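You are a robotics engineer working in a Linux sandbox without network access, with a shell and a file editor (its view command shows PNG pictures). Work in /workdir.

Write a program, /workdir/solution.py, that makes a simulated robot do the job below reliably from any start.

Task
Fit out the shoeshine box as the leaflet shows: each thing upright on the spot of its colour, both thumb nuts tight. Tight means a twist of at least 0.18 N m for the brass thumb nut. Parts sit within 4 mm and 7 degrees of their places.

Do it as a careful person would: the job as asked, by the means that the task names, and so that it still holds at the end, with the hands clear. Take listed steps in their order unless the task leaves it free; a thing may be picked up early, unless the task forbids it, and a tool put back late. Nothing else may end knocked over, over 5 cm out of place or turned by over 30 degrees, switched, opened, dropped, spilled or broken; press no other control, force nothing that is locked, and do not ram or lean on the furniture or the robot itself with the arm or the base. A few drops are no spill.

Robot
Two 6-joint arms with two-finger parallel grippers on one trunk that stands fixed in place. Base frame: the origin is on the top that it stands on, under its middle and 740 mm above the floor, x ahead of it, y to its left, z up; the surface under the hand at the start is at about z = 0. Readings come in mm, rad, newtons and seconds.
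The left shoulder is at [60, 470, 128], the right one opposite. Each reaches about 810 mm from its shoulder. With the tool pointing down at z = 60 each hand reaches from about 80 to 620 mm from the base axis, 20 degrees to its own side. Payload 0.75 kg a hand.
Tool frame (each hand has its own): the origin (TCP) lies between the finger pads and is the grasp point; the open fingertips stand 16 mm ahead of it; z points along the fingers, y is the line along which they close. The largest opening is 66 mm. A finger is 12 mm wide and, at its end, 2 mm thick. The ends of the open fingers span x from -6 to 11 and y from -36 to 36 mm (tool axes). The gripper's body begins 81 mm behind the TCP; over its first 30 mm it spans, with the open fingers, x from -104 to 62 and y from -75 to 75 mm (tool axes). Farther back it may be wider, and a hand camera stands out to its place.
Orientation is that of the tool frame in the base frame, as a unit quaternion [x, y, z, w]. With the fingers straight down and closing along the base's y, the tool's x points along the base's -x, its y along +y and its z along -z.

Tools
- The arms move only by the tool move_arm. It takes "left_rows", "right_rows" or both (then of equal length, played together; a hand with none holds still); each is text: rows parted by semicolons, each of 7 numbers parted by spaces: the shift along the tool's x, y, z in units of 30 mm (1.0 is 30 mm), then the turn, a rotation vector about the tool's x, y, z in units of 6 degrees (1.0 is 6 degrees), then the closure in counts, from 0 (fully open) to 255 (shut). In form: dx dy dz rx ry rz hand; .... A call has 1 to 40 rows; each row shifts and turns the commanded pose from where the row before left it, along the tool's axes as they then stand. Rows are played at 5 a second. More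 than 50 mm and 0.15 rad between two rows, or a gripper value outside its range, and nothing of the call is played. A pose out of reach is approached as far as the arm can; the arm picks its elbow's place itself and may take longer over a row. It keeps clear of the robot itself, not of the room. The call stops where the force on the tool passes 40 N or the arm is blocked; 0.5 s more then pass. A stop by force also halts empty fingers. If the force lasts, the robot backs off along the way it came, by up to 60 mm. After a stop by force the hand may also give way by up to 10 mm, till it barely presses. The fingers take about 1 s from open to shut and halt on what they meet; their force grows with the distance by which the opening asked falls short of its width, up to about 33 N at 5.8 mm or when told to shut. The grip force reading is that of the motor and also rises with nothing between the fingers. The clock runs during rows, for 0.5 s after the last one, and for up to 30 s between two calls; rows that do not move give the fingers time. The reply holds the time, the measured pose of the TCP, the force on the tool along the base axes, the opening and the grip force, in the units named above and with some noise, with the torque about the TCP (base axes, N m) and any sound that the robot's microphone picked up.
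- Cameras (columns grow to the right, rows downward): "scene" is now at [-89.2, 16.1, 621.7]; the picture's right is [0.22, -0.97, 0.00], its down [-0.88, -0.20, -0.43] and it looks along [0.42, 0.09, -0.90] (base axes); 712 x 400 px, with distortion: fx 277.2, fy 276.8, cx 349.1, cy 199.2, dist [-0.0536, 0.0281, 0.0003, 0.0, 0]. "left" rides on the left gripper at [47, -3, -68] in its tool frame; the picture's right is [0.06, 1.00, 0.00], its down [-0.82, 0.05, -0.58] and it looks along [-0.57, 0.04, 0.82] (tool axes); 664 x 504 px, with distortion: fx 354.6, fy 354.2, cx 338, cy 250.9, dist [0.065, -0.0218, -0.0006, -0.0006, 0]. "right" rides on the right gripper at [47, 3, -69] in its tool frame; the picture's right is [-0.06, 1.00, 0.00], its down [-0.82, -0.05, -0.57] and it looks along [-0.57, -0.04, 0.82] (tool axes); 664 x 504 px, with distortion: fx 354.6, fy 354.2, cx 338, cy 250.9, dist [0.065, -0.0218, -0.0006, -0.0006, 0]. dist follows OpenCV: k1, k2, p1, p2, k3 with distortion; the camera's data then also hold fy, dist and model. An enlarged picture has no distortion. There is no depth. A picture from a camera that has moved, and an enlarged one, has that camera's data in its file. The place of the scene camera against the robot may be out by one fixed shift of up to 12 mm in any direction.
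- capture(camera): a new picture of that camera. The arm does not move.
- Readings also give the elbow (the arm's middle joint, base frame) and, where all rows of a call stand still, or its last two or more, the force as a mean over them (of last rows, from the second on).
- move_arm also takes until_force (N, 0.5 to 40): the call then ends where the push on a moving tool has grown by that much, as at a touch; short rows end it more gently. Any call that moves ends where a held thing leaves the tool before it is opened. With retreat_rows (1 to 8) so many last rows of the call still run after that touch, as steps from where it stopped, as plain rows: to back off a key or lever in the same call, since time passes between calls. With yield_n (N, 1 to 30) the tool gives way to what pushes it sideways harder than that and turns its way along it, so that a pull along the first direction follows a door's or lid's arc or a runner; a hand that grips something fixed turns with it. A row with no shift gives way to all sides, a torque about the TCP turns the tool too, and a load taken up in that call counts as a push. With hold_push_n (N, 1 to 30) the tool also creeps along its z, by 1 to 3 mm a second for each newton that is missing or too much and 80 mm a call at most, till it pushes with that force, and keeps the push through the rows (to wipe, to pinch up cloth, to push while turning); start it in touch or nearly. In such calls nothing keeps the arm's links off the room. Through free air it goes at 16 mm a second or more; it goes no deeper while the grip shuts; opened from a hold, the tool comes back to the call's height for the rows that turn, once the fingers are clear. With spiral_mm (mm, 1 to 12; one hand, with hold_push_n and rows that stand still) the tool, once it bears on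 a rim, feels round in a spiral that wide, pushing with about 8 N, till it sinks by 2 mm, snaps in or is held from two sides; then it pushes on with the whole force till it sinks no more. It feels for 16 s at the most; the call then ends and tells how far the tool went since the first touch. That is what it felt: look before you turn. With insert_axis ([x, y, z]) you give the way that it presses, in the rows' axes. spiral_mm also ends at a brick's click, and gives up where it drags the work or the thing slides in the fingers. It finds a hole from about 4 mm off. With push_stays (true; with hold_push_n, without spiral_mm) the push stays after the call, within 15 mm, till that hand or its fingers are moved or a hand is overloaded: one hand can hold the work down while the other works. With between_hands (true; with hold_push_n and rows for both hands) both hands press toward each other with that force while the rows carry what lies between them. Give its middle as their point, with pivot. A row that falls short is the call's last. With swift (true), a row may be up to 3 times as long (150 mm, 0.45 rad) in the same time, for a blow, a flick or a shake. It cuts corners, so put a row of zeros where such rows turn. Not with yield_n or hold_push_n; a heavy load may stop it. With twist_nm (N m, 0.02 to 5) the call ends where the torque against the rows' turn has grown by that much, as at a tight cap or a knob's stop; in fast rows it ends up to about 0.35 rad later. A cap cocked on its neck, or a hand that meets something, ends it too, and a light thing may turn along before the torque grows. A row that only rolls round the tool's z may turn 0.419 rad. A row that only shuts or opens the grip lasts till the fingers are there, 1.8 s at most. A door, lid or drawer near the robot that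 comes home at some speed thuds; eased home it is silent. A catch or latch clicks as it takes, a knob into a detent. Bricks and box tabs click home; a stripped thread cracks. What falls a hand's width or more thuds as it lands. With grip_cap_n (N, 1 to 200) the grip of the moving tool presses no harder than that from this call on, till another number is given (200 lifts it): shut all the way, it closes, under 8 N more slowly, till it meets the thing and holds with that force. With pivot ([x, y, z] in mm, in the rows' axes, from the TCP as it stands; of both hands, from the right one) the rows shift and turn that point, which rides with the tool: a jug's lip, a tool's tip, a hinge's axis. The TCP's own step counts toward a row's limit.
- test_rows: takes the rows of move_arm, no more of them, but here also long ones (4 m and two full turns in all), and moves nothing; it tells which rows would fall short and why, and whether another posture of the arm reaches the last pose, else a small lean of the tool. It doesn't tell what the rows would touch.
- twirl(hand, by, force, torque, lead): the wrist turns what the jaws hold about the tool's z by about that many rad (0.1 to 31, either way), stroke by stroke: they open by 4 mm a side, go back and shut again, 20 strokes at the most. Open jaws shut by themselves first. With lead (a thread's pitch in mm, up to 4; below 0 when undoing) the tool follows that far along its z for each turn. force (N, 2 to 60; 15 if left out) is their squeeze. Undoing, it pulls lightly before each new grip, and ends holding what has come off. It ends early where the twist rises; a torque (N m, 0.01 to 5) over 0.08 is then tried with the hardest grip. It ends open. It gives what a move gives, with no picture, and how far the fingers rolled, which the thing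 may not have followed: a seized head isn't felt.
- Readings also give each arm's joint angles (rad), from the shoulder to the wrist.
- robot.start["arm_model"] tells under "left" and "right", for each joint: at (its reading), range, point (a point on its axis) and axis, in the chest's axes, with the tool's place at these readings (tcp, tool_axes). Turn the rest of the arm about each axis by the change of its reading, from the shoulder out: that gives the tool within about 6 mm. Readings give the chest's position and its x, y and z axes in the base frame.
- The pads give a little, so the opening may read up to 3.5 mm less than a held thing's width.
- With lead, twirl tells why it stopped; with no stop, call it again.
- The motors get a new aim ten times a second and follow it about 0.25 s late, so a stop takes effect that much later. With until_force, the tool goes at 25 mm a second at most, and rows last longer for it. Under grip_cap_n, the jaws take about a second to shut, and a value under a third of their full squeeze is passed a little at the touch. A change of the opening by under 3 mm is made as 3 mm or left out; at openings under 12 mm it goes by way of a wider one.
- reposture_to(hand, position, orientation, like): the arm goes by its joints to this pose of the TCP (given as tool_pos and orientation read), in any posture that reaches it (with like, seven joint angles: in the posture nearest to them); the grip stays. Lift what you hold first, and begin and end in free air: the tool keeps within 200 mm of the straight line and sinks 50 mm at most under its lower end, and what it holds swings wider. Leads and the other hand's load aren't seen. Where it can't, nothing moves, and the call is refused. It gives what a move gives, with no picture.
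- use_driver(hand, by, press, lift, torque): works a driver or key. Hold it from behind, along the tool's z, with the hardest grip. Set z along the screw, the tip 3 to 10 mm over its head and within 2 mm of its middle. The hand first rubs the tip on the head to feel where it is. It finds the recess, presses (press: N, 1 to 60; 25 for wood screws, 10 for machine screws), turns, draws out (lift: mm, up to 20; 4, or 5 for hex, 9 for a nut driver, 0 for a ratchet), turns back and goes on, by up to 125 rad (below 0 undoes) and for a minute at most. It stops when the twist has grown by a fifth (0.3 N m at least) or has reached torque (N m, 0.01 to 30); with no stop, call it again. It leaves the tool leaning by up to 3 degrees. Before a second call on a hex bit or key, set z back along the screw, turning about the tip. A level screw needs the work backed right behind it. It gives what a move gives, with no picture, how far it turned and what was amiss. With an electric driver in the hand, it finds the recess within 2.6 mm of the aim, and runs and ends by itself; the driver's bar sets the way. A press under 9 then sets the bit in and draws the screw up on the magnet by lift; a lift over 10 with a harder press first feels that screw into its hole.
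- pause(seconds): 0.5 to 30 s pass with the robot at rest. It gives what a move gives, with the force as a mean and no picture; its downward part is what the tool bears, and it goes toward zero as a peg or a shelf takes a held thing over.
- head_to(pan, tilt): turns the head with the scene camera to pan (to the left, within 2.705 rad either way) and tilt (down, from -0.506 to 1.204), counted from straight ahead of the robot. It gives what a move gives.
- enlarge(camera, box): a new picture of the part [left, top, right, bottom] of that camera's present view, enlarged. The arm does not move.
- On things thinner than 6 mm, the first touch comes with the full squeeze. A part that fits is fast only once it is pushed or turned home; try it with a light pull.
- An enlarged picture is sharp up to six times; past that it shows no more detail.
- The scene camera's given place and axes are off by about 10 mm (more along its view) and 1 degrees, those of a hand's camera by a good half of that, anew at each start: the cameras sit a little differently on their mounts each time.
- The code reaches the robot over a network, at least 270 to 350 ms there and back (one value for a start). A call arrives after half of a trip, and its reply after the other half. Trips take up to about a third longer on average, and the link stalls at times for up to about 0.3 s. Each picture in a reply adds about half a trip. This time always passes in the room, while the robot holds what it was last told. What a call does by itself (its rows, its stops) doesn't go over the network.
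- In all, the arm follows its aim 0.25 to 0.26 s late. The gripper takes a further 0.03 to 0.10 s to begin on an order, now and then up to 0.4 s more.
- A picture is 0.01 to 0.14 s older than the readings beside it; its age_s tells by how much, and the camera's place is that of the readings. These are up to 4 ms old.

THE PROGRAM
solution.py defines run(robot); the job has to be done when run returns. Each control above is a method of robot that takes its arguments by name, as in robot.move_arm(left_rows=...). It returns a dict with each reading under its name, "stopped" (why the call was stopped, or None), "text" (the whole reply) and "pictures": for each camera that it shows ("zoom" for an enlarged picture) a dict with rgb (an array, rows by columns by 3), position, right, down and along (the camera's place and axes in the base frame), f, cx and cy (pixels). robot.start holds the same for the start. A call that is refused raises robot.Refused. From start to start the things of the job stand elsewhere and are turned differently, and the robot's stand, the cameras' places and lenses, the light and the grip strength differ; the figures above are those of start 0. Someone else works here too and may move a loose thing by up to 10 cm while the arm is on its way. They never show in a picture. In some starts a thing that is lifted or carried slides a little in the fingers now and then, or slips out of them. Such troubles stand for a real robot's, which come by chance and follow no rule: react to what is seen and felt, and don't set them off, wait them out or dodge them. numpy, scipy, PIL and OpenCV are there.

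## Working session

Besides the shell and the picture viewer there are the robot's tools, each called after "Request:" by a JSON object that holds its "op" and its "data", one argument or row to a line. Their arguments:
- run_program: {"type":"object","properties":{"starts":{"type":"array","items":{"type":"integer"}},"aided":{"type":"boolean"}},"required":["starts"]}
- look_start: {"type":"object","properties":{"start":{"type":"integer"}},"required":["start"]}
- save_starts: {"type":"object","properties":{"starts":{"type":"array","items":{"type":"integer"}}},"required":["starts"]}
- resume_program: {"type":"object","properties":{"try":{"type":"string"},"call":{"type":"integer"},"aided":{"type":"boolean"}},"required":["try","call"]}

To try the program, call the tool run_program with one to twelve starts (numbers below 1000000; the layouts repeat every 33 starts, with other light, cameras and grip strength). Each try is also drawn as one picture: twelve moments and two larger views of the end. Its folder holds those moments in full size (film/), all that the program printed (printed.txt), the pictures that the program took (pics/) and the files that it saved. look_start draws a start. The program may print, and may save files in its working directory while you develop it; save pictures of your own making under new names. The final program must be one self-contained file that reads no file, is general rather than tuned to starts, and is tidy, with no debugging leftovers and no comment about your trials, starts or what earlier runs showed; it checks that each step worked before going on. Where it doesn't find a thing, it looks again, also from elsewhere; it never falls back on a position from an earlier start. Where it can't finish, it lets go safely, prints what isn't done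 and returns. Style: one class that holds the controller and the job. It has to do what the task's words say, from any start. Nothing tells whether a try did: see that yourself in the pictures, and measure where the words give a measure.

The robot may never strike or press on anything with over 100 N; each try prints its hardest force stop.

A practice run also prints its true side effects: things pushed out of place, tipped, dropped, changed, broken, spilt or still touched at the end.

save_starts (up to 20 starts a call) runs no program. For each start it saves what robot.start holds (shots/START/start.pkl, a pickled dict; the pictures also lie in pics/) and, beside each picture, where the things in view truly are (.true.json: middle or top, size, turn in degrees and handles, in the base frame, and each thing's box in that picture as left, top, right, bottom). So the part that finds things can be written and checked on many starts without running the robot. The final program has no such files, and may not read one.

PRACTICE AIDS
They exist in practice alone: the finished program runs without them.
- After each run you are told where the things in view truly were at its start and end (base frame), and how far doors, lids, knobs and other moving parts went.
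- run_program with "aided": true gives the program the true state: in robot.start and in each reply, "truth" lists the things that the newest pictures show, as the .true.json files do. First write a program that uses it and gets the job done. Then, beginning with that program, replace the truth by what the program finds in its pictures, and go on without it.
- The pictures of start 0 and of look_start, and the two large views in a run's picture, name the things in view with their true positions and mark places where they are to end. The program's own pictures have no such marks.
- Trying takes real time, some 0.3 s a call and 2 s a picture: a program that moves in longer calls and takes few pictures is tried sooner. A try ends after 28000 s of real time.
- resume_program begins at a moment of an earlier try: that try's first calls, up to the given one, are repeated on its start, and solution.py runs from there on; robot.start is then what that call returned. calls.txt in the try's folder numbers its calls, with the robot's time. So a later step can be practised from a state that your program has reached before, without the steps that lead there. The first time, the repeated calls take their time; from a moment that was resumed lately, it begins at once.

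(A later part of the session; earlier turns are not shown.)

```bash
cd /workdir; cat src/p2_vision.py src/p4_control.py
```

```text
# ---------------------------------------------------------------------------- fitting edges

def camera_pose(picture):
    pose = shift(*picture["position"])
    left, _, right = np.linalg.svd(np.c_[picture["right"], picture["down"], picture["along"]])
    pose[:3, :3] = left @ right
    return pose


def make_view(camera, picture):
    """A picture without distortion, with its camera's data."""
    rgb = np.asarray(picture["rgb"])
    focal = np.array([picture["f"], picture.get("fy", picture["f"])])
    centre = np.array([picture["cx"], picture["cy"]])
    valid = np.ones(rgb.shape[:2], np.uint8)
    if "dist" in picture:
        lens = np.array([[focal[0], 0, centre[0]], [0, focal[1], centre[1]], [0, 0, 1]])
        grid = cv2.initUndistortRectifyMap(lens, np.asarray(picture["dist"], float), None, lens,
                                           rgb.shape[1::-1], cv2.CV_32FC1)
        rgb = cv2.remap(rgb, *grid, cv2.INTER_CUBIC, borderMode=cv2.BORDER_REPLICATE)
        valid = cv2.remap(valid, *grid, cv2.INTER_NEAREST)
    return SimpleNamespace(
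        camera=camera, pose=camera_pose(picture), focal=focal, centre=centre, rgb=rgb, slopes={},
        image=cv2.GaussianBlur(rgb.astype(np.float32) / 20, (0, 0), 0.7),
        valid=cv2.erode(valid, np.ones((9, 9)), borderValue=0))


def project(view, points):
    return points[..., :2] / np.maximum(points[..., 2:], 1.0) * view.focal + view.centre


def sample(image, pixels):
    """The image at a two-dimensional array of pixel places; 0 outside."""
    return cv2.remap(image, np.clip(pixels, -9, 9999).astype(np.float32), None, cv2.INTER_LINEAR)


def cast(view, bodies, pixels):
    """Depth, colour and face direction of the nearest solid behind each pixel."""
    rays = np.c_[(pixels - view.centre) / view.focal, np.ones(len(pixels))]
    units = rays / np.linalg.norm(rays, axis=1, keepdims=True)
    depth, face = np.full(len(rays), 1e6), np.zeros((len(rays), 3))
    colour = np.tile(np.array(COLOURS["table"], float), (len(rays), 1))
    for pose, solids in bodies:
        eye = inverse(pose)[:3, 3]
        for body in solids:
            middle = apply(pose, body.middle)
            index = np.nonzero(middle @ middle - (units @ middle) ** 2 < body.radius ** 2 + 0.1)[0]
            if not len(index):
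                continue
            slope = rays[index] @ (pose[:3, :3] @ body.planes[:, :3].T) + 1e-12
            meet = -(body.planes[:, :3] @ eye + body.planes[:, 3]) / slope
            entry = np.where(slope < 0, meet, -1e9)
            near = entry.max(1)
            hit = (near < np.where(slope > 0, meet, 1e9).min(1)) & (near > 1) & (near < depth[index])
            index = index[hit]
            depth[index], colour[index] = near[hit], body.colour
            face[index] = body.faces[entry[hit].argmax(1)] @ pose[:3, :3].T
    return depth, colour, face


def edge_points(solids, eye, spacing):
    """Points along the solids' edges as seen from eye, and the edges' directions there."""
    points, tangents = [], []
    for body in solids:
        lines = list(body.lines)
        if body.cone:
            (x, y, r0, z0), (_, _, r1, z1) = body.cone
            radius = r0 + (r1 - r0) * (eye[2] - z0) / (z1 - z0)
            spread = math.acos(np.clip(radius / (math.hypot(eye[0] - x, eye[1] - y) + 1e-6), -1, 1))
            for a in math.atan2(eye[1] - y, eye[0] - x) + np.array([-spread, spread]):
                out = np.array([math.cos(a), math.sin(a), 0])
                lines.append(((x, y, z0) + r0 * out, (x, y, z1) + r1 * out))
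        for start, end in lines:
            length = np.linalg.norm(end - start)
            n = max(1, int(length / spacing))
            points.append(start + np.outer((np.arange(n) + 0.5) / n, end - start))
            tangents.append(np.tile((end - start) / length, (n, 1)))
        for x, y, radius, z in body.rings:
            a = np.linspace(0, 2 * np.pi, max(16, int(2 * np.pi * radius / spacing)), False)
            points.append(np.c_[x + radius * np.cos(a), y + radius * np.sin(a), 0 * a + z])
            tangents.append(np.c_[-np.sin(a), np.cos(a), 0 * a])
    return np.vstack(points), np.vstack(tangents)


def visible_edges(view, pose, solids, others):
    """The edge points that the camera should see, with their normals and changes of colour."""
    eye = inverse(pose)[:3, 3]
    points, tangents = edge_points(solids, eye, min(6 * np.linalg.norm(eye) / view.focal[0], 6))
    seen = apply(pose, points)
    pixels = project(view, seen)
    along = project(view, seen + 0.1 * tangents @ pose[:3, :3].T) - pixels
    length = np.linalg.norm(along, axis=1)
    size = np.maximum(seen[:, 2], 1) / view.focal[0]
    keep = (seen[:, 2] > 15) & (length * size > 0.025) & (sample(view.valid, pixels[None])[0] > 0)
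    points, pixels, size, far = points[keep], pixels[keep], size[keep], seen[keep, 2]
    normals = along[keep, ::-1] * (-1, 1) / length[keep, None]
    close = np.maximum(0.45, 0.12 / size)
    across = np.array([-close - 1.4, -close, close, close + 1.4])[..., None] * normals
    depth, colour, face = [part.reshape(4, len(points), *part.shape[1:]) for part in cast(
        view, [(pose, solids)] + others, (pixels + across).reshape(-1, 2))]

    def same(i, j):
        return ((np.abs(colour[i] - colour[j]).sum(1) < 1)
                & (np.linalg.norm(face[i] - face[j], axis=1) < 0.5)
                & (np.abs(depth[i] - depth[j]) < 3 + 15 * size))

    keep = ((np.minimum(depth[1], depth[2]) > far - 5 - 3 * size)
            & (np.maximum(depth[1], depth[2]) > far - 1 - 2 * size)
            & ~same(1, 2) & same(0, 1) & same(2, 3))
    change = (colour[3] - colour[0])[keep]
    contrast = np.linalg.norm(change, axis=1, keepdims=True)
    return SimpleNamespace(points=points[keep], normals=normals[keep], size=size[keep],
                           change=np.where(contrast > 30, change / (contrast + 1e-6), 0),
                           weight=np.where(contrast[:, 0] > 30, 1.0, 0.35))


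def edge_strength(slope, change):
    """0 to 1: how well a colour slope across an edge agrees with the expected change."""
    steep = np.linalg.norm(slope, axis=-1) + 1e-6
    agree = np.where(change.any(-1), np.clip(0.3 + (slope * change).sum(-1) / steep, 0, 1), 0.7)
    return agree * steep ** 2 / (steep ** 2 + 0.05)


def match_edges(view, pixels, edges, spread):
    """For each edge point, how far along its normal the picture has an edge, and how good."""
    reach = int(2 * spread + 1)
    line = pixels[:, None] + np.arange(-reach - 2, reach + 3)[:, None] * edges.normals[:, None]
    along = edges.normals[:, None, ::-1] * (-1, 1)
    profile = sum(sample(view.image, line + step * along) for step in (-1.5, 0, 1.5)) / 3
    slope = (profile[:, 2:] - profile[:, :-2]) / 2
    steep = np.linalg.norm(slope, axis=2)
    before, here, after = steep[:, :-2], steep[:, 1:-1], steep[:, 2:]
    bend = np.minimum(before - 2 * here + after, -1e-6)
    offset = np.arange(-reach, reach + 1) + np.clip((before - after) / (2 * bend), -0.5, 0.5)
    good = ((here >= before) & (here > after)) * edge_strength(slope[:, 1:-1], edges.change[:, None])
    best = (good * np.exp(-0.5 * (offset / spread) ** 2)).argmax(1)
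    rows = np.arange(len(best))
    return offset[rows, best], good[rows, best]


def edge_jacobian(view, pose, edges):
    """How each edge point moves along its normal, in pixels, when the thing shifts and turns."""
    seen = apply(pose, edges.points)
    flat = edges.normals * view.focal / seen[:, 2:]
    push = np.c_[flat, -(flat * seen[:, :2]).sum(1) / seen[:, 2]] @ pose[:3, :3]
    return np.c_[push, np.cross(edges.points, push)]


def blurred_slopes(view, blur):
    if blur not in view.slopes:
        soft = cv2.GaussianBlur(view.image, (0, 0), blur) * (blur / 2)
        view.slopes[blur] = [cv2.Sobel(soft, cv2.CV_32F, *axis, ksize=1) / 2
                             for axis in ((1, 0), (0, 1))]
    return view.slopes[blur]


def search(view, pose, edges, prior):
    """The move within the prior that best lays the edges on the picture, from coarse to fine."""
    jacobian = edge_jacobian(view, pose, edges)
    spread = math.sqrt(((jacobian @ prior) * jacobian).sum(1).mean())
    if spread < 1.5:
        return np.zeros(6)
    random = np.random.default_rng(0)
    some = random.permutation(len(edges.points))[:150]
    normals, weight = edges.normals[some], edges.weight[some] / edges.weight[some].sum()
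    known, stiff = np.linalg.inv(prior), jacobian.T @ jacobian / len(jacobian)
    moves = random.multivariate_normal(np.zeros(6), 2 * prior, 1500)
    for blur in [b for b in (12, 8, 5, 3.5, 2.5) if b < 0.6 * spread] + [2, 1.5]:
        turned = edges.points[some] @ Rotation.from_rotvec(moves[:, 3:]).as_matrix().swapaxes(1, 2)
        pixels = project(view, apply(pose, turned + moves[:, None, :3]))
        slope = sum(sample(image, pixels) * normals[:, [axis]]
                    for axis, image in enumerate(blurred_slopes(view, blur)))
        score = (edge_strength(slope / 2, edges.change[some]) @ weight
                 - 0.003 * ((moves @ known) * moves).sum(1))
        best = moves[np.argsort(-score)[:30]]
        jitter = np.linalg.inv(known + 3 * stiff / blur ** 2)
        moves = np.vstack([best, best.repeat(20, 0)
                           + random.multivariate_normal(np.zeros(6), jitter, 600, "ignore")])
    return moves[0]


def track(view, pose, solids, prior, others):
    """Fits a thing near pose. others(move) gives the bodies around it, in the camera's frame.

    Gives its move, the covariance of that and the share of its edges that were found;
    or None if too little of it is in view.
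    """
    move, known = np.zeros(6), np.linalg.inv(prior)
    for stage, spread in enumerate((0, 2.5, 2, 1.5, 1.2, 1)):
        if stage in (0, 1, 4):
            edges = visible_edges(view, pose @ twist(move), solids, others(move))
            if edges.weight.sum() < 10:
                return None
        if not spread:
            move = search(view, pose, edges, prior)
            continue
        now = pose @ twist(move)
        miss, good = match_edges(view, project(view, apply(now, edges.points)), edges, spread)
        jacobian, step = edge_jacobian(view, now, edges), np.zeros(6)
        noise = np.hypot(0.4, 0.12 / edges.size)
        trust = good * edges.weight / noise ** 2 / max(1.0, len(good) / 60)
        for _ in range(4):
            weight = trust / (1 + ((miss - jacobian @ step) / (1.4 * spread * noise)) ** 2)
            information = (jacobian.T * weight) @ jacobian + known
            step = np.linalg.solve(information, (jacobian.T * weight) @ miss - known @ move)
        move = move + step
    edges.found = (good > 0.2) & (np.abs(miss - jacobian @ step) < 2.5 * noise)
    return SimpleNamespace(move=move, covariance=np.linalg.inv(information), edges=edges,
                           share=np.average(edges.found, weights=edges.weight),
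                           surprise=math.sqrt(move @ known @ move))


# ---------------------------------------------------------------------------- the job

ROW_UNITS = np.array([30, 30, 30] + [math.radians(6)] * 3)
ARM_DOUBT = np.array([0.03] * 6 + [0.008] * 4 + [3] * 3 + [0.01] * 3 + [5] * 3 + [0.012] * 3)
FIRM = (0.1, 0.1, 0.1, 0.001, 0.001, 0.001)


class Trouble(Exception):
    """A step did not go as planned."""


class ShoeshineJob:
    """Controls both arms and works through the leaflet."""

    def __init__(self, robot):
        self.robot = robot
        start = robot.start
        sizes = dict(jitter=6, scene=6, left=22, right=22)
        names = list(KINDS) + [hand + " fingers" for hand in HANDS]
        sizes.update(dict.fromkeys(names, 6))
        ends = np.cumsum(list(sizes.values()))
        self.slot = {name: np.arange(end - sizes[name], end) for name, end in zip(sizes, ends)}
        self.state, self.doubt = np.zeros(ends[-1]), np.zeros((ends[-1], ends[-1]))
        self.things, self.arms, self.done = {}, {}, []
        self.forget("scene", (12, 12, 12, 0.02, 0.02, 0.02))
        for hand in HANDS:
            tool = self.read_pose(start, hand)
            self.arms[hand] = SimpleNamespace(
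                shoulder=np.add(start["arm_model"][hand]["point"][1], start["chest position"]),
                mount=inverse(tool) @ camera_pose(start["pictures"][hand]),
                aim=tool, goal=tool, bias=np.zeros(6), closure=0, joints=None, opening=None, held=None)
            self.forget(hand, ARM_DOUBT)
            self.note(hand + " fingers", hand, np.eye(4), FIRM)
        self.read(start)

    # ------------------------------------------------------------------------ what is where

    def forget(self, name, spread):
        slot = self.slot[name]
        self.state[slot] = self.doubt[slot] = self.doubt[:, slot] = 0
        self.doubt[slot, slot] = np.square(spread)

    def loosen(self, name, spread):
        self.doubt[self.slot[name], self.slot[name]] += np.square(spread)

    def note(self, name, parent, pose, spread):
        """Notes a thing's pose in a hand, in the box or, with no parent, on the table."""
        self.things[name] = SimpleNamespace(parent=parent, pose=pose)
        self.forget(name, spread)

    def hand_over(self, name, parent, spread):
        """Notes that a thing now rides with another parent, from where it is."""
        self.note(name, parent, inverse(self.where(parent)) @ self.where(name), spread)

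    def where(self, name, state=None):
        """The true pose of a thing or a tool."""
        state = self.state if state is None else state
        if name is None:
            return np.eye(4)
        if name in HANDS:
            return self.frames(name, self.arms[name].joints, state)[2]
        thing = self.things[name]
        return self.where(thing.parent, state) @ thing.pose @ twist(state[self.slot[name]])

    def solids(self, name):
        if name in KINDS:
            return KINDS[name].solids
        return finger_solids(round(self.arms[self.things[name].parent].opening, 1))

    def frames(self, hand, joints, state=None):
        """The true frames of an arm's links when its joints read so."""
        errors = (self.state if state is None else state)[self.slot[hand]]
        base = shift(*self.arms[hand].shoulder) @ twist(errors[10:16])
        return [base @ link for link in links((0, 0, 0), joints + joint_errors(errors, joints))]

    def solve(self, hand, tool):
        """The joint readings at which the tool truly has this pose; None if out of reach."""
        errors = self.state[self.slot[hand]]
        base = shift(*self.arms[hand].shoulder) @ twist(errors[10:16])
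        true = joints_for(np.zeros(3), inverse(base) @ tool)
        joints = true - joint_errors(errors, true - errors[:6])
        return joints if (joints > LOWEST).all() and (joints < HIGHEST).all() else None

    def bodies(self, without=(), state=None):
        """All known things and the robot, as (pose, solids)."""
        bodies = [(self.where(name, state), self.solids(name)) for name, thing in self.things.items()
                  if name not in without and thing.parent not in set(without) & set(HANDS)]
        for hand, arm in self.arms.items():
            bodies.append((shift(*arm.shoulder[:2]), ARM_BASE))
            if hand not in without:
                bodies += zip(self.frames(hand, arm.joints, state), (LINK, LINK, HAND_BODY))
        return bodies + [(np.eye(4), POLE)]

    # ------------------------------------------------------------------------ looking

    def snap(self, camera, around=None):
        """A new view; with around, one that is enlarged on these points."""
        if around is None:
            reply = self.robot.capture(camera=camera)
        else:
            wide = self.overview
            pixels = project(wide, apply(inverse(self.eye(wide)), around))
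            size = np.array(wide.rgb.shape[1::-1])
            half = np.clip((np.ptp(pixels, axis=0) / size).max() * 0.55, 0.09, 0.49) * size
            middle = np.clip((pixels.min(0) + pixels.max(0)) / 2, half, size - half - 1)
            box = np.r_[middle - half, middle + half].round().astype(int).tolist()
            reply = self.robot.enlarge(camera=camera, box=box)
        view = make_view(camera, next(iter(reply["pictures"].values())))
        self.forget("jitter", (0.1, 0.1, 0.1, 0.0004, 0.0004, 0.0004))
        if camera in HANDS:
            arm = self.arms[camera]
            arm.joints = joints_for(arm.shoulder, view.pose @ inverse(arm.mount))
            self.loosen(camera, 0.004 * ARM_DOUBT)
        return view

    def eye(self, view, state=None):
        """The true pose of the camera that took the latest view."""
        state = self.state if state is None else state
        errors = state[self.slot[view.camera]][-6:] + state[self.slot["jitter"]]
        if view.camera in HANDS:
            return self.where(view.camera, state) @ self.arms[view.camera].mount @ twist(errors)
        return view.pose @ twist(errors)

    def fit(self, view, name):
        """Fits a thing's edges in a view, without taking the result in."""
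        def seen(state):
            return inverse(self.eye(view, state)) @ self.where(name, state)

        def others(move):
            state = self.state + gain @ move
            back = inverse(self.eye(view, state))
            return [(back @ pose, solids) for pose, solids in self.bodies([name], state)]

        pose = seen(self.state)
        chain = {"jitter", view.camera, name, self.things[name].parent} - {None}
        slope = np.zeros((6, len(self.state)))
        for index in np.concatenate([self.slot[link] for link in chain]):
            state = self.state.copy()
            state[index] += 1e-5
            slope[:, index] = untwist(inverse(pose) @ seen(state)) / 1e-5
        prior = slope @ self.doubt @ slope.T
        gain = self.doubt @ slope.T @ np.linalg.inv(prior)
        fit = track(view, pose, self.solids(name), prior, others)
        if fit:
            fit.change, fit.gained = gain @ fit.move, gain @ (prior - fit.covariance) @ gain.T
        return fit

    def measure(self, view, name):
        """Takes in what a view tells of a thing: True if seen, False if missed, None if hidden."""
        fit = self.fit(view, name)
        if fit is None:
            return None
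        if fit.share < 0.55 or fit.surprise > 6:
            return False
        self.state += fit.change
        self.doubt += np.diag((0.02 * fit.change) ** 2) - (fit.gained + fit.gained.T) / 2
        return True

    # ------------------------------------------------------------------------ moving

    @staticmethod
    def read_pose(reply, hand):
        pose = shift(*reply[hand + "_tool_pos"])
        pose[:3, :3] = Rotation.from_quat(reply[hand + "_orientation"]).as_matrix()
        return pose

    def read(self, reply):
        self.reply = reply
        for hand, arm in self.arms.items():
            arm.joints = joints_for(arm.shoulder, self.read_pose(reply, hand))
            arm.opening = reply[hand + "_opening"]

    def resync(self, hand):
        """After a stop or a built-in skill the robot aims at where the tool is."""
        arm = self.arms[hand]
        arm.aim = arm.goal = self.read_pose(self.reply, hand)
        arm.bias = np.zeros(6)

    def send(self, hand, aims, **options):
        """Plays these aims as rows; False if the robot stopped on the way."""
        arm, rows = self.arms[hand], []
        for aim in aims:
            way = untwist(inverse(arm.aim) @ aim)
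            count = int(max(np.linalg.norm(way[:3]) / 45, np.linalg.norm(way[3:]) / 0.14)) + 1
            for left in range(count, 0, -1):
                row = (untwist(inverse(arm.aim) @ aim) / left / ROW_UNITS).round(4)
                arm.aim = arm.aim @ twist(row * ROW_UNITS)
                rows.append(" ".join(f"{value:.4f}" for value in row) + f" {arm.closure}")
        for first in range(0, len(rows), 40):
            self.read(self.robot.move_arm(**{hand + "_rows": ";".join(rows[first:first + 40])},
                                          **options))
            if self.reply["stopped"]:
                self.resync(hand)
                return False
        return True

    def play(self, hand, path, **options):
        """Moves through these joint readings, aiming beside them by the arm's present bias."""
        arm = self.arms[hand]
        goals = [links(arm.shoulder, joints)[2] for joints in path + path[-1:]]
        arm.goal = goals[-1]
        return self.send(hand, [shift(*goal[:3, 3]) @ twist(arm.bias) @ shift(*-goal[:3, 3]) @ goal
                                for goal in goals], **options)

    def correct(self, hand, height=True):
        """Adds to the bias what sag and friction have kept the tool short of its last goal."""
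        arm = self.arms[hand]
        now = links(arm.shoulder, arm.joints)[2]
        miss = np.r_[arm.goal[:3, 3] - now[:3, 3], 0.7 * untwist(arm.goal @ inverse(now))[3:]]
        miss[2] *= 0.7 * height
        limit = np.array([7, 7, 12, 0.03, 0.03, 0.03])
        arm.bias = np.clip(arm.bias + miss, -limit, limit)

    def line(self, hand, start, end, pace):
        """The joint readings along a straight line between two tool poses."""
        way = untwist(inverse(start) @ end)
        count = int(max(np.linalg.norm(way[:3]), 250 * np.linalg.norm(way[3:])) / pace) + 1
        path = [self.solve(hand, slerp(start, end, (k + 1) / count)) for k in range(count)]
        if any(joints is None for joints in path):
            raise Trouble(f"the {hand} arm cannot reach")
        return path

    def glide(self, hand, tool, pace=10.0, **options):
        return self.play(hand, self.line(hand, self.where(hand), tool, pace), **options)

    def error(self, hand, tool):
        """How far the fingertips, or the thing they hold, are beside and above their place."""
        held = self.arms[hand].held
        now = self.where(hand)
        points = (apply(inverse(now) @ self.where(held), KINDS[held].skin) if held
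                  else apply(FINGERTIP, [(0, -25, 0), (0, 25, 0)]))
        miss = apply(now, points) - apply(tool, points)
        return np.hypot(miss[:, 0], miss[:, 1]).max(), miss[:, 2].mean()

    def settle(self, hand, tool, beside, above=2.0):
        """Corrects the aim until the tool rests at this pose."""
        for attempt in range(12):
            miss = self.error(hand, tool)
            if miss[0] < beside * (1 + attempt / 16) and abs(miss[1]) < above:
                return True
            self.correct(hand)
            if not self.glide(hand, tool, 5):
                return False
        return False

    def lower(self, hand, tool, steer=True, slack=0.8):
        """Goes straight down to a pose in short moves; False if something holds the tool up."""
        height = max(self.error(hand, tool)[1], 0)
        asked = height
        while height > slack:
            if height - asked > 9:
                return False
            if steer:
                self.correct(hand, height=False)
            step = max(1.5, min(0.6 * height, 12)) + (height - asked > 1.5)
            start, asked = shift(z=asked) @ tool, asked - step
            if not self.play(hand, self.line(hand, start, shift(z=asked) @ tool, 4)):
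                return False
            height = self.error(hand, tool)[1]
        return True

    def set_opening(self, hand, opening, wait=True):
        arm = self.arms[hand]
        arm.closure = int(np.interp(opening, *CLOSURES))
        if wait:
            self.send(hand, [arm.aim] * 2)
```

```bash
cd /workdir; cat src/p5_plan.py src/p6_job.py src/dbg.py src/t3.py
```

```text
    # ------------------------------------------------------------------------ planning

    def ground(self, hand, *without):
        return height_maps(self.bodies((hand, *without)))

    def room(self, hand, joints, ground, opening, load=None, floor=1):
        """The margin that hand, forearm and load keep from everything at these joints."""
        _, fore, tool = self.frames(hand, joints)
        points = [apply(tool, hand_skin(round(opening))),
                  apply(fore, [(35, y, z) for y in (-30, 0, 30) for z in range(150, 320, 15)])]
        if load is not None:
            points.append(apply(tool, load))
        return clearance(ground, np.vstack(points), floor)

    def raised(self, hand, joints, height):
        """A path that lifts the tool straight up and, at the end of its reach, from the shoulder."""
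        tool, path = self.frames(hand, joints)[2], [joints]
        count = math.ceil(height / 20)
        for k in range(1, count + 1):
            step = self.solve(hand, shift(z=height * k / count) @ tool)
            if step is None or np.abs(step - path[-1]).max() > 0.2:
                step = path[-1] - (0, height / count / 520, 0, 0, 0, 0)
            path.append(step)
        return path

    @staticmethod
    def sweep(start, end):
        count = int(np.linalg.norm((end - start) * LEVERS) / 32) + 1
        return [start + (end - start) * (k + 1) / count for k in range(count)]

    def route(self, hand, goal, opening, margin):
        """A clear path of joint readings: up, across, if need be drawn in, and down to the goal."""
        arm = self.arms[hand]
        ground, load = self.ground(hand), None
        if arm.held:
            load = apply(inverse(self.where(hand)) @ self.where(arm.held), KINDS[arm.held].skin)

        def clear(path, least):
            return all(self.room(hand, joints, ground, opening, load, 2 * least - 8) >= least
                       for joints in path)

        def climbs(joints):
            least = min(self.room(hand, joints, ground, opening, load), 4)
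            paths = [self.raised(hand, joints, height) for height in (0, 30, 60, 100, 140, 190, 250)]
            return [path for path in paths if clear(path[-1:], margin) and clear(path[1:], least)]

        pairs = sorted(product(climbs(arm.joints), climbs(goal)),
                       key=lambda pair: len(pair[0]) + len(pair[1]))
        for drawn, (up, down) in product((0, 0.3, 0.6), pairs):
            inward = np.array([0, -drawn, drawn, 0, 0, 0])
            corners = [up[-1]] + [up[-1] + inward, down[-1] + inward] * (drawn > 0) + [down[-1]]
            across = [joints for start, end in zip(corners, corners[1:])
                      for joints in self.sweep(start, np.clip(end, LOWEST, HIGHEST))]
            if clear(across[len(across) // 2:][:1], margin) and clear(across, margin):
                return up[1:] + up[-1:] + across + down[::-1]
        return None

    def travel(self, hand, tool, margins=(14, 8)):
        """Takes the hand to a pose, over all that stands in the way."""
        arm, goal = self.arms[hand], self.solve(hand, tool)
        opening = max(arm.opening, np.interp(-arm.closure, np.negative(CLOSURES[1]), CLOSURES[0]))
        paths = (self.route(hand, goal, opening, margin) for margin in margins if goal is not None)
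        path = next(filter(None, paths), None)
        if path is None:
            raise Trouble(f"the {hand} hand has no clear way")
        arm.bias = np.zeros(6)
        if not self.play(hand, path):
            raise Trouble(f"the {hand} hand was stopped: {self.reply['stopped']}")

    def facing(self, hand, place, yaw=0.0, lean=0.0):
        """The tool's turn, fingers down, leaning toward a heading counted from the shoulder's."""
        x, y = np.subtract(place[:2], self.arms[hand].shoulder[:2])
        return turn(z=math.atan2(y, x) + yaw) @ turn(y=np.pi - lean)

    def viewpoint(self, hand, place, facing, distance, ground, margin=14):
        """The nearest clear tool pose, so turned, that has this place in the hand's picture."""
        sight = self.arms[hand].mount @ turn(x=0.15)
        for back in range(distance, distance + 160, 20):
            tool = shift(*place) @ facing @ shift(*-apply(sight, (0, 0, back)))
            joints = self.solve(hand, tool)
            if joints is not None and self.room(hand, joints, ground, 66) >= margin:
                return tool
        return None

    def park(self, hand, margins=(14, 8)):
        side = np.sign(self.arms[hand].shoulder[1])
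        place = self.arms[hand].shoulder + (250, -20 * side, 160)
        tool = shift(*place) @ self.facing(hand, place)
        if np.linalg.norm(self.where(hand)[:3, 3] - place) > 40:
            self.travel(hand, tool, margins)

    def calibrate(self, hand):
        """Learns an arm's errors from views of the box, taken in different postures."""
        place, ground, seen = apply(self.where("box"), (0, 0, 30)), self.ground(hand), 0
        for yaw, lean in ((0, 0.3), (0.9, 0.1), (0.3, -0.15), (-0.9, 0.1), (-0.4, 0.5), (0.4, 0.5)):
            tool = self.viewpoint(hand, place, self.facing(hand, place, yaw, lean), 330, ground, 26)
            if tool is not None:
                self.travel(hand, tool, (26,))
                view = self.snap(hand)
                self.measure(view, hand + " fingers")
                seen += bool(self.measure(view, "box"))
        return seen >= 3

    def strain(self, hand, tool, ground, opening, rise):
        """How awkward a tool pose is that has to be reached from rise above it."""
        low = self.solve(hand, tool)
        high = None if low is None else self.solve(hand, shift(z=rise) @ tool)
        room = 0 if high is None else self.room(hand, low, ground, opening)
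        if not room:
            return np.inf
        return (9 / room ** 2 + 10 * max(0, 0.9 - min(low[2], high[2])) ** 2
                + 1.5 * (np.pi - tilt_of(tool)) ** 2 + 0.03 * low[5] ** 2 + 0.3 * low[3] ** 2)

    def easiest(self, hand, name, poses, grasp, ground, taking):
        """The least strain, and its pose, with which a grasp serves a thing at one of the poses."""
        sort = KINDS[name]
        opening, rise = sort.width + (12 if taking else 7), sort.gates[0] + 3
        if taking or poses[0][2, 3] < 1:
            rise = max(sort.top - sort.tip + 12, 32)
        choices = [pose @ spin for pose in poses for spin in sort.turns]
        strains = [self.strain(hand, pose @ grasp, ground, opening, rise) for pose in choices]
        return min(strains), choices[int(np.argmin(strains))]

    def seats(self, name):
        """The free places in the box for this thing."""
        taken = [self.things[other].pose[:3, 3] for other in self.done]
        return [self.where("box") @ seat for seat in KINDS[name].seats
                if all(np.linalg.norm(seat[:3, 3] - place) > 15 or KINDS[other] is not KINDS[name]
                       for other, place in zip(self.done, taken))]

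    def free_spots(self, name):
        """Places on the table, with room around them, between the two arms."""
        maps, sort = height_maps(self.bodies((name, *HANDS))), KINDS[name]
        spots = []
        for x, y, yaw in product(range(110, 460, 20), range(-240, 260, 20),
                                 (0,) if sort.round else (0, 0.8, 1.6, 2.4)):
            pose = shift(x, y) @ turn(z=yaw)
            room = clearance(maps, apply(pose, sort.skin), -1)
            if room >= 14:
                spots.append((math.hypot(x - 60, 470 + abs(y)) - 6 * room, pose))
        chosen = []
        for _, pose in sorted(spots, key=lambda spot: spot[0]):
            if all(np.linalg.norm(pose[:2, 3] - other[:2, 3]) > 50 for other in chosen):
                chosen.append(pose)
        return chosen[:5]

    def plan(self, name):
        """Chooses hand, grasp and goal for a thing: its seat, or a stop on the way there."""
        sort = KINDS[name]
        grounds = {hand: self.ground(hand, name) for hand in HANDS}
        ways = list(product(HANDS, sort.grasps))

        def survey(poses, taking):
            return [self.easiest(hand, name, poses, grasp, grounds[hand], taking)
                    for hand, grasp in ways]

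        def cheapest(takes, puts):
            costs = [take[0] + put[0] + (grasp[0, 3] / 90) ** 2 * (not sort.round)
                     + 30 * (np.pi - tilt_of(grasp)) * (sort is NUT and puts is last)
                     for take, put, (_, grasp) in zip(takes, puts, ways)]
            return min(costs), int(np.argmin(costs))

        takes = survey([self.where(name)], True)
        seats = self.seats(name)
        if len(seats) > 1:
            seats = [max(seats, key=lambda seat: np.linalg.norm(
                seat[:2, 3] - self.where(name)[:2, 3]))]
        puts = last = survey(seats, False)
        (cost, way), goal = cheapest(takes, puts), seats[0]
        if cost > 3.5:
            stops = (self.seats(name) if sort is SHORT_DIVIDER
                     else [] if name == "long divider" else self.free_spots(name))
            for stop in stops:
                first, first_way = cheapest(takes, survey([stop], False))
                total = first + cheapest(survey([stop], True), puts)[0] + 1.5
                if total < cost:
                    cost, way, goal = total, first_way, stop
        if cost == np.inf:
            raise Trouble(f"no hand can bring the {name} to its place")
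        hand, grasp = ways[way]
        return SimpleNamespace(hand=hand, goal=goal, cost=cost, direct=goal is seats[0],
                               grasp=inverse(self.where(name)) @ takes[way][1] @ grasp)

    # ------------------------------------------------------------------------ handling

    def outline(self, *names):
        return np.vstack([apply(self.where(name), body.corners)
                          for name in names for body in self.solids(name)])

    def inspect(self, hand, name, facing):
        """Looks at a thing from close by; True if it is where it was thought to be."""
        place = apply(self.where(name), (0, 0, KINDS[name].top / 2))
        ground = self.ground(hand)
        facings = [facing] + [self.facing(hand, place, 0, lean) for lean in (0.1, 0.35, 0.6)]
        tools = (self.viewpoint(hand, place, turned, 190, ground) for turned in facings)
        tool = next((tool for tool in tools if tool is not None), None)
        if tool is None:
            return None
        self.set_opening(hand, 66, wait=False)
        self.travel(hand, tool)
        return self.measure(self.snap(hand), name)

    def fetch(self, name, plan):
        """Grips a thing and lifts it."""
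        hand, sort = plan.hand, KINDS[name]
        arm = self.arms[hand]
        self.loosen(name, (2, 2, 0, 0, 0, 0.01 * (not sort.round)))
        facing = self.where(name) @ plan.grasp
        facing[:3, 3] = 0
        if self.inspect(hand, name, facing) is False:
            raise Trouble(f"the {name} is not where it was")
        rise = shift(z=sort.top - sort.tip + 12)
        self.set_opening(hand, sort.width + 12, wait=False)
        self.travel(hand, rise @ self.where(name) @ plan.grasp, (8, 4))
        if self.measure(self.snap(hand), name) is False:
            raise Trouble(f"the {name} is not under the hand")
        tool = self.where(name) @ plan.grasp
        self.settle(hand, rise @ tool, 1.5, 4)
        if not self.lower(hand, tool):
            raise Trouble(f"the fingers met something at the {name}")
        self.settle(hand, tool, 1.2, 1.5)
        self.set_opening(hand, 0)
        if abs(arm.opening - sort.width + 1) > 5:
            raise Trouble(f"the fingers missed the {name}")
        self.hand_over(name, hand, (1, 0.7, 1, 0.025, 0.04, 0.02))
        arm.held = name
        self.glide(hand, shift(z=32) @ self.where(hand))
        self.check_hold(hand)

    def check_hold(self, hand):
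        """Makes sure that the hand still has its thing, and sees how it holds it."""
        arm = self.arms[hand]
        name = arm.held
        if arm.opening < KINDS[name].width - 4.5:
            raise Trouble(f"the {name} has slipped out")
        view = self.snap(hand)
        if self.measure(view, name) is False:
            self.loosen(name, (5, 0.5, 5, 0.02, 0.15, 0.02))
            if self.measure(view, name) is False:
                raise Trouble(f"the {name} has turned in the fingers")
        return view

    def put(self, name, hand, goal):
        """Sets the held thing down at a pose, in the box or on the table."""
        sort = KINDS[name]
        parent = "box" if goal[2, 3] > 1 else None
        gates = sort.gates if parent else (25,)
        grasp = inverse(self.where(name)) @ self.where(hand)
        cost, goal = self.easiest(hand, name, [goal], grasp, self.ground(hand), False)
        if cost == np.inf:
            raise Trouble(f"the {name} cannot be set down as it is held")
        seat = inverse(self.where(parent)) @ goal

        def target(height):
            return (shift(z=height) @ self.where(parent) @ seat
                    @ inverse(self.where(name)) @ self.where(hand))

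        fine = 0.6 if parent and sort.gates[-1] > 10 else 1.2
        self.travel(hand, target(gates[0] + 3))
        for gate, below in zip(gates, gates[1:] + (0,)):
            self.loosen(name, (0.5, 0.3, 0.5, 0.004, 0.01, 0.004))
            self.loosen("box", (0.5, 0.5, 0, 0, 0, 0.002))
            self.measure(self.check_hold(hand), "box")
            view = self.snap("scene", self.outline("box", name))
            self.measure(view, "box")
            self.measure(view, name)
            self.settle(hand, target(gate), fine)
            if not self.lower(hand, target(below), steer=below > 0 or fine > 1):
                if sort is NUT:
                    return
                raise Trouble(f"the {name} does not go in")

    def release(self, hand, parent):
        arm = self.arms[hand]
        name, arm.held = arm.held, None
        sort = KINDS[name]
        self.hand_over(name, parent, (1.5, 1.5, 1.5, 0.02, 0.02, 0.01))
        if parent is None:
            self.note(name, None, level(self.where(name), 0), (2, 2, 0.1, 0.002, 0.002, 0.02))
        self.set_opening(hand, sort.width + 8)
        self.play(hand, self.raised(hand, arm.joints, sort.top - sort.tip + 20)[1:])

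    def carry(self, name):
        for _ in range(3):
            plan = self.plan(name)
            self.park(HANDS[plan.hand == "left"])
            self.fetch(name, plan)
            self.put(name, plan.hand, plan.goal)
            if KINDS[name] is NUT and plan.direct:
                self.tighten(plan.hand)
            self.release(plan.hand, "box" if plan.goal[2, 3] > 1 else None)
            self.inspect(plan.hand, name, self.facing(plan.hand, plan.goal[:3, 3]))
            if plan.direct:
                self.done.append(name)
                return

    def tighten(self, hand):
        for _ in range(5):
            self.read(self.robot.twirl(hand=hand, by=12, force=15, torque=0.25, lead=1.25))
            self.resync(hand)



import pickle, time, os
np.set_printoptions(precision=2, suppress=True, linewidth=200)
TRUE = {'shoeshine box': ['box'], 'long divider': ['long divider'], 'short divider': ['short divider 1', 'short divider 2'],
        'blue cleaner bottle': ['blue bottle'], 'white whitener bottle': ['white bottle'], 'yellow dauber brush': ['brush'],
        'black cream jar': ['black jar'], 'red cream jar': ['red jar'], 'green cream jar': ['green jar'], 'bridge bar': ['bar'],
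        'green footrest': ['footrest'], 'brass thumb nut': ['nut 1', 'nut 2'], 'leaflet': ['leaflet'], 'wooden divider holder': ['holder']}
def true_poses(truth):
    out = {}; left = {k: list(v) for k, v in TRUE.items()}
    for t in truth:
        if left.get(t['name']):
            n = left[t['name']].pop(0); M = shift(t['centre'][0], t['centre'][1], t['foot_top_z'][0]) @ turn(z=math.radians(t['yaw']))
            out[n] = M @ shift(y=-96.5) @ turn(z=-np.pi / 2) if n == 'leaflet' else M
    return out
def six(M):
    d = untwist(M); return '[%.1f %.1f %.1f | %.1f %.1f %.1f]' % (*d[:3], *np.degrees(d[3:]))
class Rec:
    def __init__(s, robot): s._r = robot; s.n = 0; s.start = robot.start; s.Refused = getattr(robot, 'Refused', Exception); s.pics = []; s.truth = None; s.t = 0
    def __getattr__(s, k):
        f = getattr(s._r, k)
        def call(**a):
            r = f(**a); s.n += 1; s.t = r.get('time', s.t)
            if r.get('truth'): s.truth = r['truth']
            if r.get('stopped') or k == 'twirl' or 'sound' in r.get('text', '').lower() or r.get('sounds'):
                LOG(s.n, k, 'STOP' if r.get('stopped') else '', r.get('stopped'), ' / '.join(l for l in r['text'].split('\n') if not l.startswith(('left_', 'right_', 'chest', 'head', 'time', 'left j', 'right j')))[:400])
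            return r
        return call
_log = []
def LOG(*a):
    with open('log.txt', 'a') as f: print(*a, file=f)
class Debug(ShoeshineJob):
    def __init__(s, robot):
        s.shown = None; s.count = 0; super().__init__(Rec(robot))
    def flush(s):
        if s.shown is not None: cv2.imwrite('v%03d_%s.jpg' % (s.shown[2], s.shown[0].camera), s.shown[1]); s.shown = None
    def snap(s, camera, around=None):
        s.flush(); v = super().snap(camera, around); v.number = s.robot.n
        if s.keep: pickle.dump(dict(view={**vars(v), 'image': None, 'slopes': {}}, job={k: x for k, x in vars(s).items() if k not in ('robot', 'shown', 'overview', 'reply')}), open('s%03d.pkl' % v.number, 'wb'))
        s.shown = (v, cv2.resize(v.rgb[:, :, ::-1], None, fx=1.5, fy=1.5, interpolation=cv2.INTER_CUBIC), v.number); return v
    keep = True
    def fit(s, view, name):
        t = time.time(); f = super().fit(view, name)
        if f:
            LOG('   %d %s sees %s: share %.2f n %d surprise %.1f move %s sd %s %.2fs' % (s.robot.n, view.camera, name, f.share, len(f.edges.found), f.surprise, six(twist(f.move)), np.sqrt(np.diag(f.covariance)[:3]), time.time() - t))
            if s.shown is not None and s.shown[0] is view:
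                px = project(view, apply(inverse(s.eye(view)) @ s.where(name) @ twist(f.move), f.edges.points))
                for p, ok in zip(px, f.edges.found): cv2.circle(s.shown[1], tuple(np.round(((p + .5) * 1.5 - .5) * 16).astype(int).tolist()), 18, (0, 255, 0) if ok else (0, 0, 255), -1, cv2.LINE_AA, 4)
        else: LOG('   %d %s: %s hidden' % (s.robot.n, view.camera, name))
        return f
    def settle(s, hand, tool, *a, **k):
        s.trace = []; ok = super().settle(hand, tool, *a, **k); LOG('  %d settle %s %s' % (s.robot.n, ok, ' '.join('%.1f/%.1f' % e for e in s.trace))); return ok
    trace = []
    def error(s, hand, tool):
        e = super().error(hand, tool); s.trace.append(e); return e
    def from_truth(s, names=None):
        for n, M in true_poses(s.robot.truth).items():
            if n not in s.things: s.note(n, None, M, (3, 3, .1, .002, .002, .001 if KINDS[n].round else .03))
    def plan(s, name):
        p = super().plan(name); LOG('== %d PLAN %s %s cost %.1f direct %s grasp %s' % (s.robot.n, name, p.hand, p.cost, p.direct, six(p.grasp))); return p
    def lower(s, hand, tool, *a, **k):
        s.trace = []; ok = super().lower(hand, tool, *a, **k); LOG('  %d lower %s %s f %s' % (s.robot.n, ok, ' '.join('%.1f/%.1f' % e for e in s.trace), s.reply[hand + '_contact_force'])); return ok
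    def set_opening(s, hand, opening, wait=True):
        super().set_opening(hand, opening, wait)
        if wait: LOG('  %d opening %.1f -> %.1f force %.1f' % (s.robot.n, opening, s.arms[hand].opening, s.reply[hand + '_grip_force']))
    def check_hold(s, hand):
        v = super().check_hold(hand); n = s.arms[hand].held; LOG('  in hand', six(inverse(s.where(n)) @ s.where(hand) @ FINGERTIP @ turn(y=np.pi)), 'opening', s.arms[hand].opening); return v
    def begin(j):
        j.robot.truth = j.robot.start['truth']; j.from_truth()
        for h in HANDS: j.park(h, (26,))
        j.read(j.robot.head_to(pan=0.0, tilt=1.0)); j.overview = j.snap('scene'); j.from_truth()
        j.measure(j.overview, 'box')
        j.measure(j.snap('scene', j.outline('box')), 'box')
        for y0, y1 in ((-620, -150), (-230, 230), (150, 620)):
            v = j.snap('scene', np.array(list(product((20, 600), (y0, y1), (0, 60)))))
            for n in KINDS:
                if n in j.things and y0 < j.where(n)[1, 3] < y1: j.measure(v, n)
        for h in HANDS[::-1]:
            LOG(h, 'calibrated', j.calibrate(h), j.state[j.slot[h]] / ARM_DOUBT); j.park(h)
def run(robot):
    j = Debug(robot); j.begin()
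    try:
        for n in STEPS:
            j.carry(n); LOG('DONE', n, six(inverse(j.where('box')) @ j.where(n)))
    except Trouble as t: LOG('TROUBLE', j.robot.n, t); print(t)
    j.flush()
```

```bash
cd /workdir; cat src/build.sh; ls runs/014_start0 | head -80; cat runs/014_start0/calls.txt | cut -c1-200; tail -30 runs/014_start21/log.txt
```

```text
#!/bin/bash
# build.sh [test.py]: with a test file, a debug build; without, the final program
cd /workdir/src
if [ -n "$1" ]; then cat p[1-8]*.py dbg.py "$@" > ../solution.py; else cat p[1-9]*.py > ../solution.py; fi
python -m pyflakes ../solution.py 2>/dev/null | head; python -m py_compile ../solution.py
calls.txt
film
film.png
log.txt
pics
printed.txt
s004.pkl
s005.pkl
s006.pkl
s007.pkl
s008.pkl
s010.pkl
s012.pkl
s014.pkl
s017.pkl
s019.pkl
s021.pkl
s023.pkl
s025.pkl
s027.pkl
s030.pkl
s032.pkl
s040.pkl
s042.pkl
solution.py
v004_scene.jpg
v005_scene.jpg
v006_scene.jpg
v007_scene.jpg
v008_scene.jpg
v010_right.jpg
v012_right.jpg
v014_right.jpg
v017_left.jpg
v019_left.jpg
v021_left.jpg
v023_left.jpg
v025_left.jpg
v027_left.jpg
v030_left.jpg
v032_left.jpg
v040_left.jpg
v042_left.jpg
1 6.3 s move_arm
2 12.0 s move_arm
3 13.6 s head_to
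4 13.9 s capture
5 14.7 s enlarge
6 15.5 s enlarge
7 16.3 s enlarge
8 17.1 s enlarge
9 23.7 s move_arm
10 24.1 s capture
11 28.4 s move_arm
12 28.9 s capture
13 34.8 s move_arm
14 35.2 s capture
15 40.9 s move_arm
16 46.5 s move_arm
17 46.9 s capture
18 52.7 s move_arm
19 53.0 s capture
20 57.0 s move_arm
21 57.3 s capture
22 62.2 s move_arm
23 62.5 s capture
24 67.8 s move_arm
25 68.2 s capture
26 75.8 s move_arm
27 76.2 s capture
28 84.5 s move_arm
29 89.3 s move_arm
30 89.7 s capture
31 92.3 s move_arm
32 92.7 s capture
33 94.3 s move_arm
34 96.2 s move_arm
35 98.1 s move_arm
36 99.7 s move_arm
37 101.0 s move_arm
38 102.5 s move_arm
39 104.4 s move_arm
40 104.7 s capture
41 113.3 s move_arm
42 113.6 s capture
   21 left sees left fingers: share 0.99 n 92 surprise 1.4 move [2.4 1.5 -4.3 | 0.6 -0.1 0.1] sd [0.04 0.07 0.12] 0.20s
   21 left sees box: share 0.89 n 640 surprise 1.9 move [4.7 -8.3 2.3 | -1.6 -1.4 -0.6] sd [0.24 0.19 0.31] 0.22s
   23 left sees left fingers: share 0.81 n 94 surprise 0.9 move [-0.0 -0.1 0.1 | -0.1 -0.0 -0.1] sd [0.05 0.06 0.13] 0.03s
   23 left sees box: share 0.96 n 579 surprise 0.8 move [-0.8 -0.7 -0.6 | -0.0 0.2 -0.0] sd [0.1  0.17 0.25] 0.14s
   25 left sees left fingers: share 0.95 n 99 surprise 0.4 move [0.0 -0.0 -0.0 | 0.0 0.0 0.0] sd [0.04 0.05 0.09] 0.02s
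   25 left sees box: share 0.89 n 624 surprise 1.1 move [0.7 0.5 0.5 | 0.1 -0.1 -0.0] sd [0.1  0.13 0.25] 0.06s
   27 left sees left fingers: share 0.98 n 100 surprise 0.5 move [0.0 -0.0 -0.0 | 0.0 0.0 0.0] sd [0.04 0.04 0.09] 0.02s
   27 left sees box: share 0.86 n 603 surprise 1.5 move [0.5 -0.0 0.4 | 0.0 -0.1 -0.0] sd [0.18 0.11 0.25] 0.06s
   29 left sees left fingers: share 0.98 n 99 surprise 0.4 move [0.0 -0.0 -0.0 | 0.0 0.0 0.0] sd [0.04 0.04 0.09] 0.02s
   29 left sees box: share 0.89 n 468 surprise 1.3 move [-0.0 -0.1 -0.6 | 0.1 0.1 -0.0] sd [0.21 0.1  0.16] 0.07s
   31 left sees left fingers: share 0.97 n 96 surprise 0.4 move [0.0 -0.0 0.0 | 0.0 0.0 0.0] sd [0.04 0.04 0.1 ] 0.03s
   31 left sees box: share 0.91 n 557 surprise 1.8 move [0.7 -0.5 0.5 | 0.0 -0.1 -0.0] sd [0.14 0.18 0.16] 0.08s
left calibrated True [-0.23  0.24 -0.11  1.32 -0.02 -0.76 -0.06  0.46  0.    0.1  -1.09 -0.59  0.24  0.25 -0.47 -0.11 -0.43 -0.09  0.96  0.17  0.54  0.36]
== 32 PLAN long divider left cost 0.3 direct True grasp [-16.4 -0.0 38.8 | 0.0 180.0 0.0]
   34 left sees long divider: share 0.67 n 72 surprise 4.4 move [-9.0 -0.8 -0.2 | 0.1 -0.0 0.2] sd [0.63 0.14 0.57] 0.08s
   36 left sees long divider: share 0.74 n 82 surprise 2.0 move [-1.0 0.2 0.1 | 0.0 -0.0 0.1] sd [0.49 0.14 0.56] 0.04s
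  37 settle True 2.5/2.9 0.8/0.3
  41 lower True 0.8/33.3 0.8/22.3 0.2/10.7 0.2/4.3 0.6/0.6 f [0.5, 0.8, 2.5]
  41 settle True 0.6/0.6
  42 opening 0.0 -> 3.8 force 33.2
   44 left sees long divider: share 0.67 n 96 surprise 0.8 move [-0.3 0.2 -0.7 | -0.1 0.2 0.4] sd [0.76 0.53 0.67] 0.10s
  in hand [-20.1 -0.0 23.7 | 0.2 -0.0 -0.1] opening 3.8
   46 left sees long divider: share 0.57 n 84 surprise 1.4 move [-0.1 -0.0 -0.1 | -0.0 -0.6 0.2] sd [0.84 0.52 0.76] 0.07s
  in hand [-19.7 0.1 23.9 | 0.2 0.6 -0.4] opening 3.8
   46 left sees box: share 0.90 n 422 surprise 1.0 move [0.3 0.1 -0.2 | -0.0 -0.0 0.0] sd [0.1  0.06 0.15] 0.07s
   47 scene sees box: share 0.93 n 1088 surprise 1.1 move [0.0 -0.3 -0.2 | -0.1 -0.0 -0.0] sd [0.07 0.16 0.22] 0.07s
   47 scene sees long divider: share 0.34 n 248 surprise 1.5 move [0.8 0.4 -0.7 | 0.5 -0.8 -0.1] sd [0.31 0.27 0.31] 0.08s
  50 settle True 2.4/10.1 0.9/2.7 1.1/1.7 0.4/0.4
  62 lower False 0.4/80.4 1.3/68.1 1.0/54.5 0.6/42.9 1.4/31.1 0.8/19.7 1.2/8.4 0.7/3.9 0.7/1.4 0.8/1.4 0.7/1.5 0.8/1.4 1.4/1.5 f [-0.8, 1.2, 17.6]
TROUBLE 62 the long divider does not go in
```

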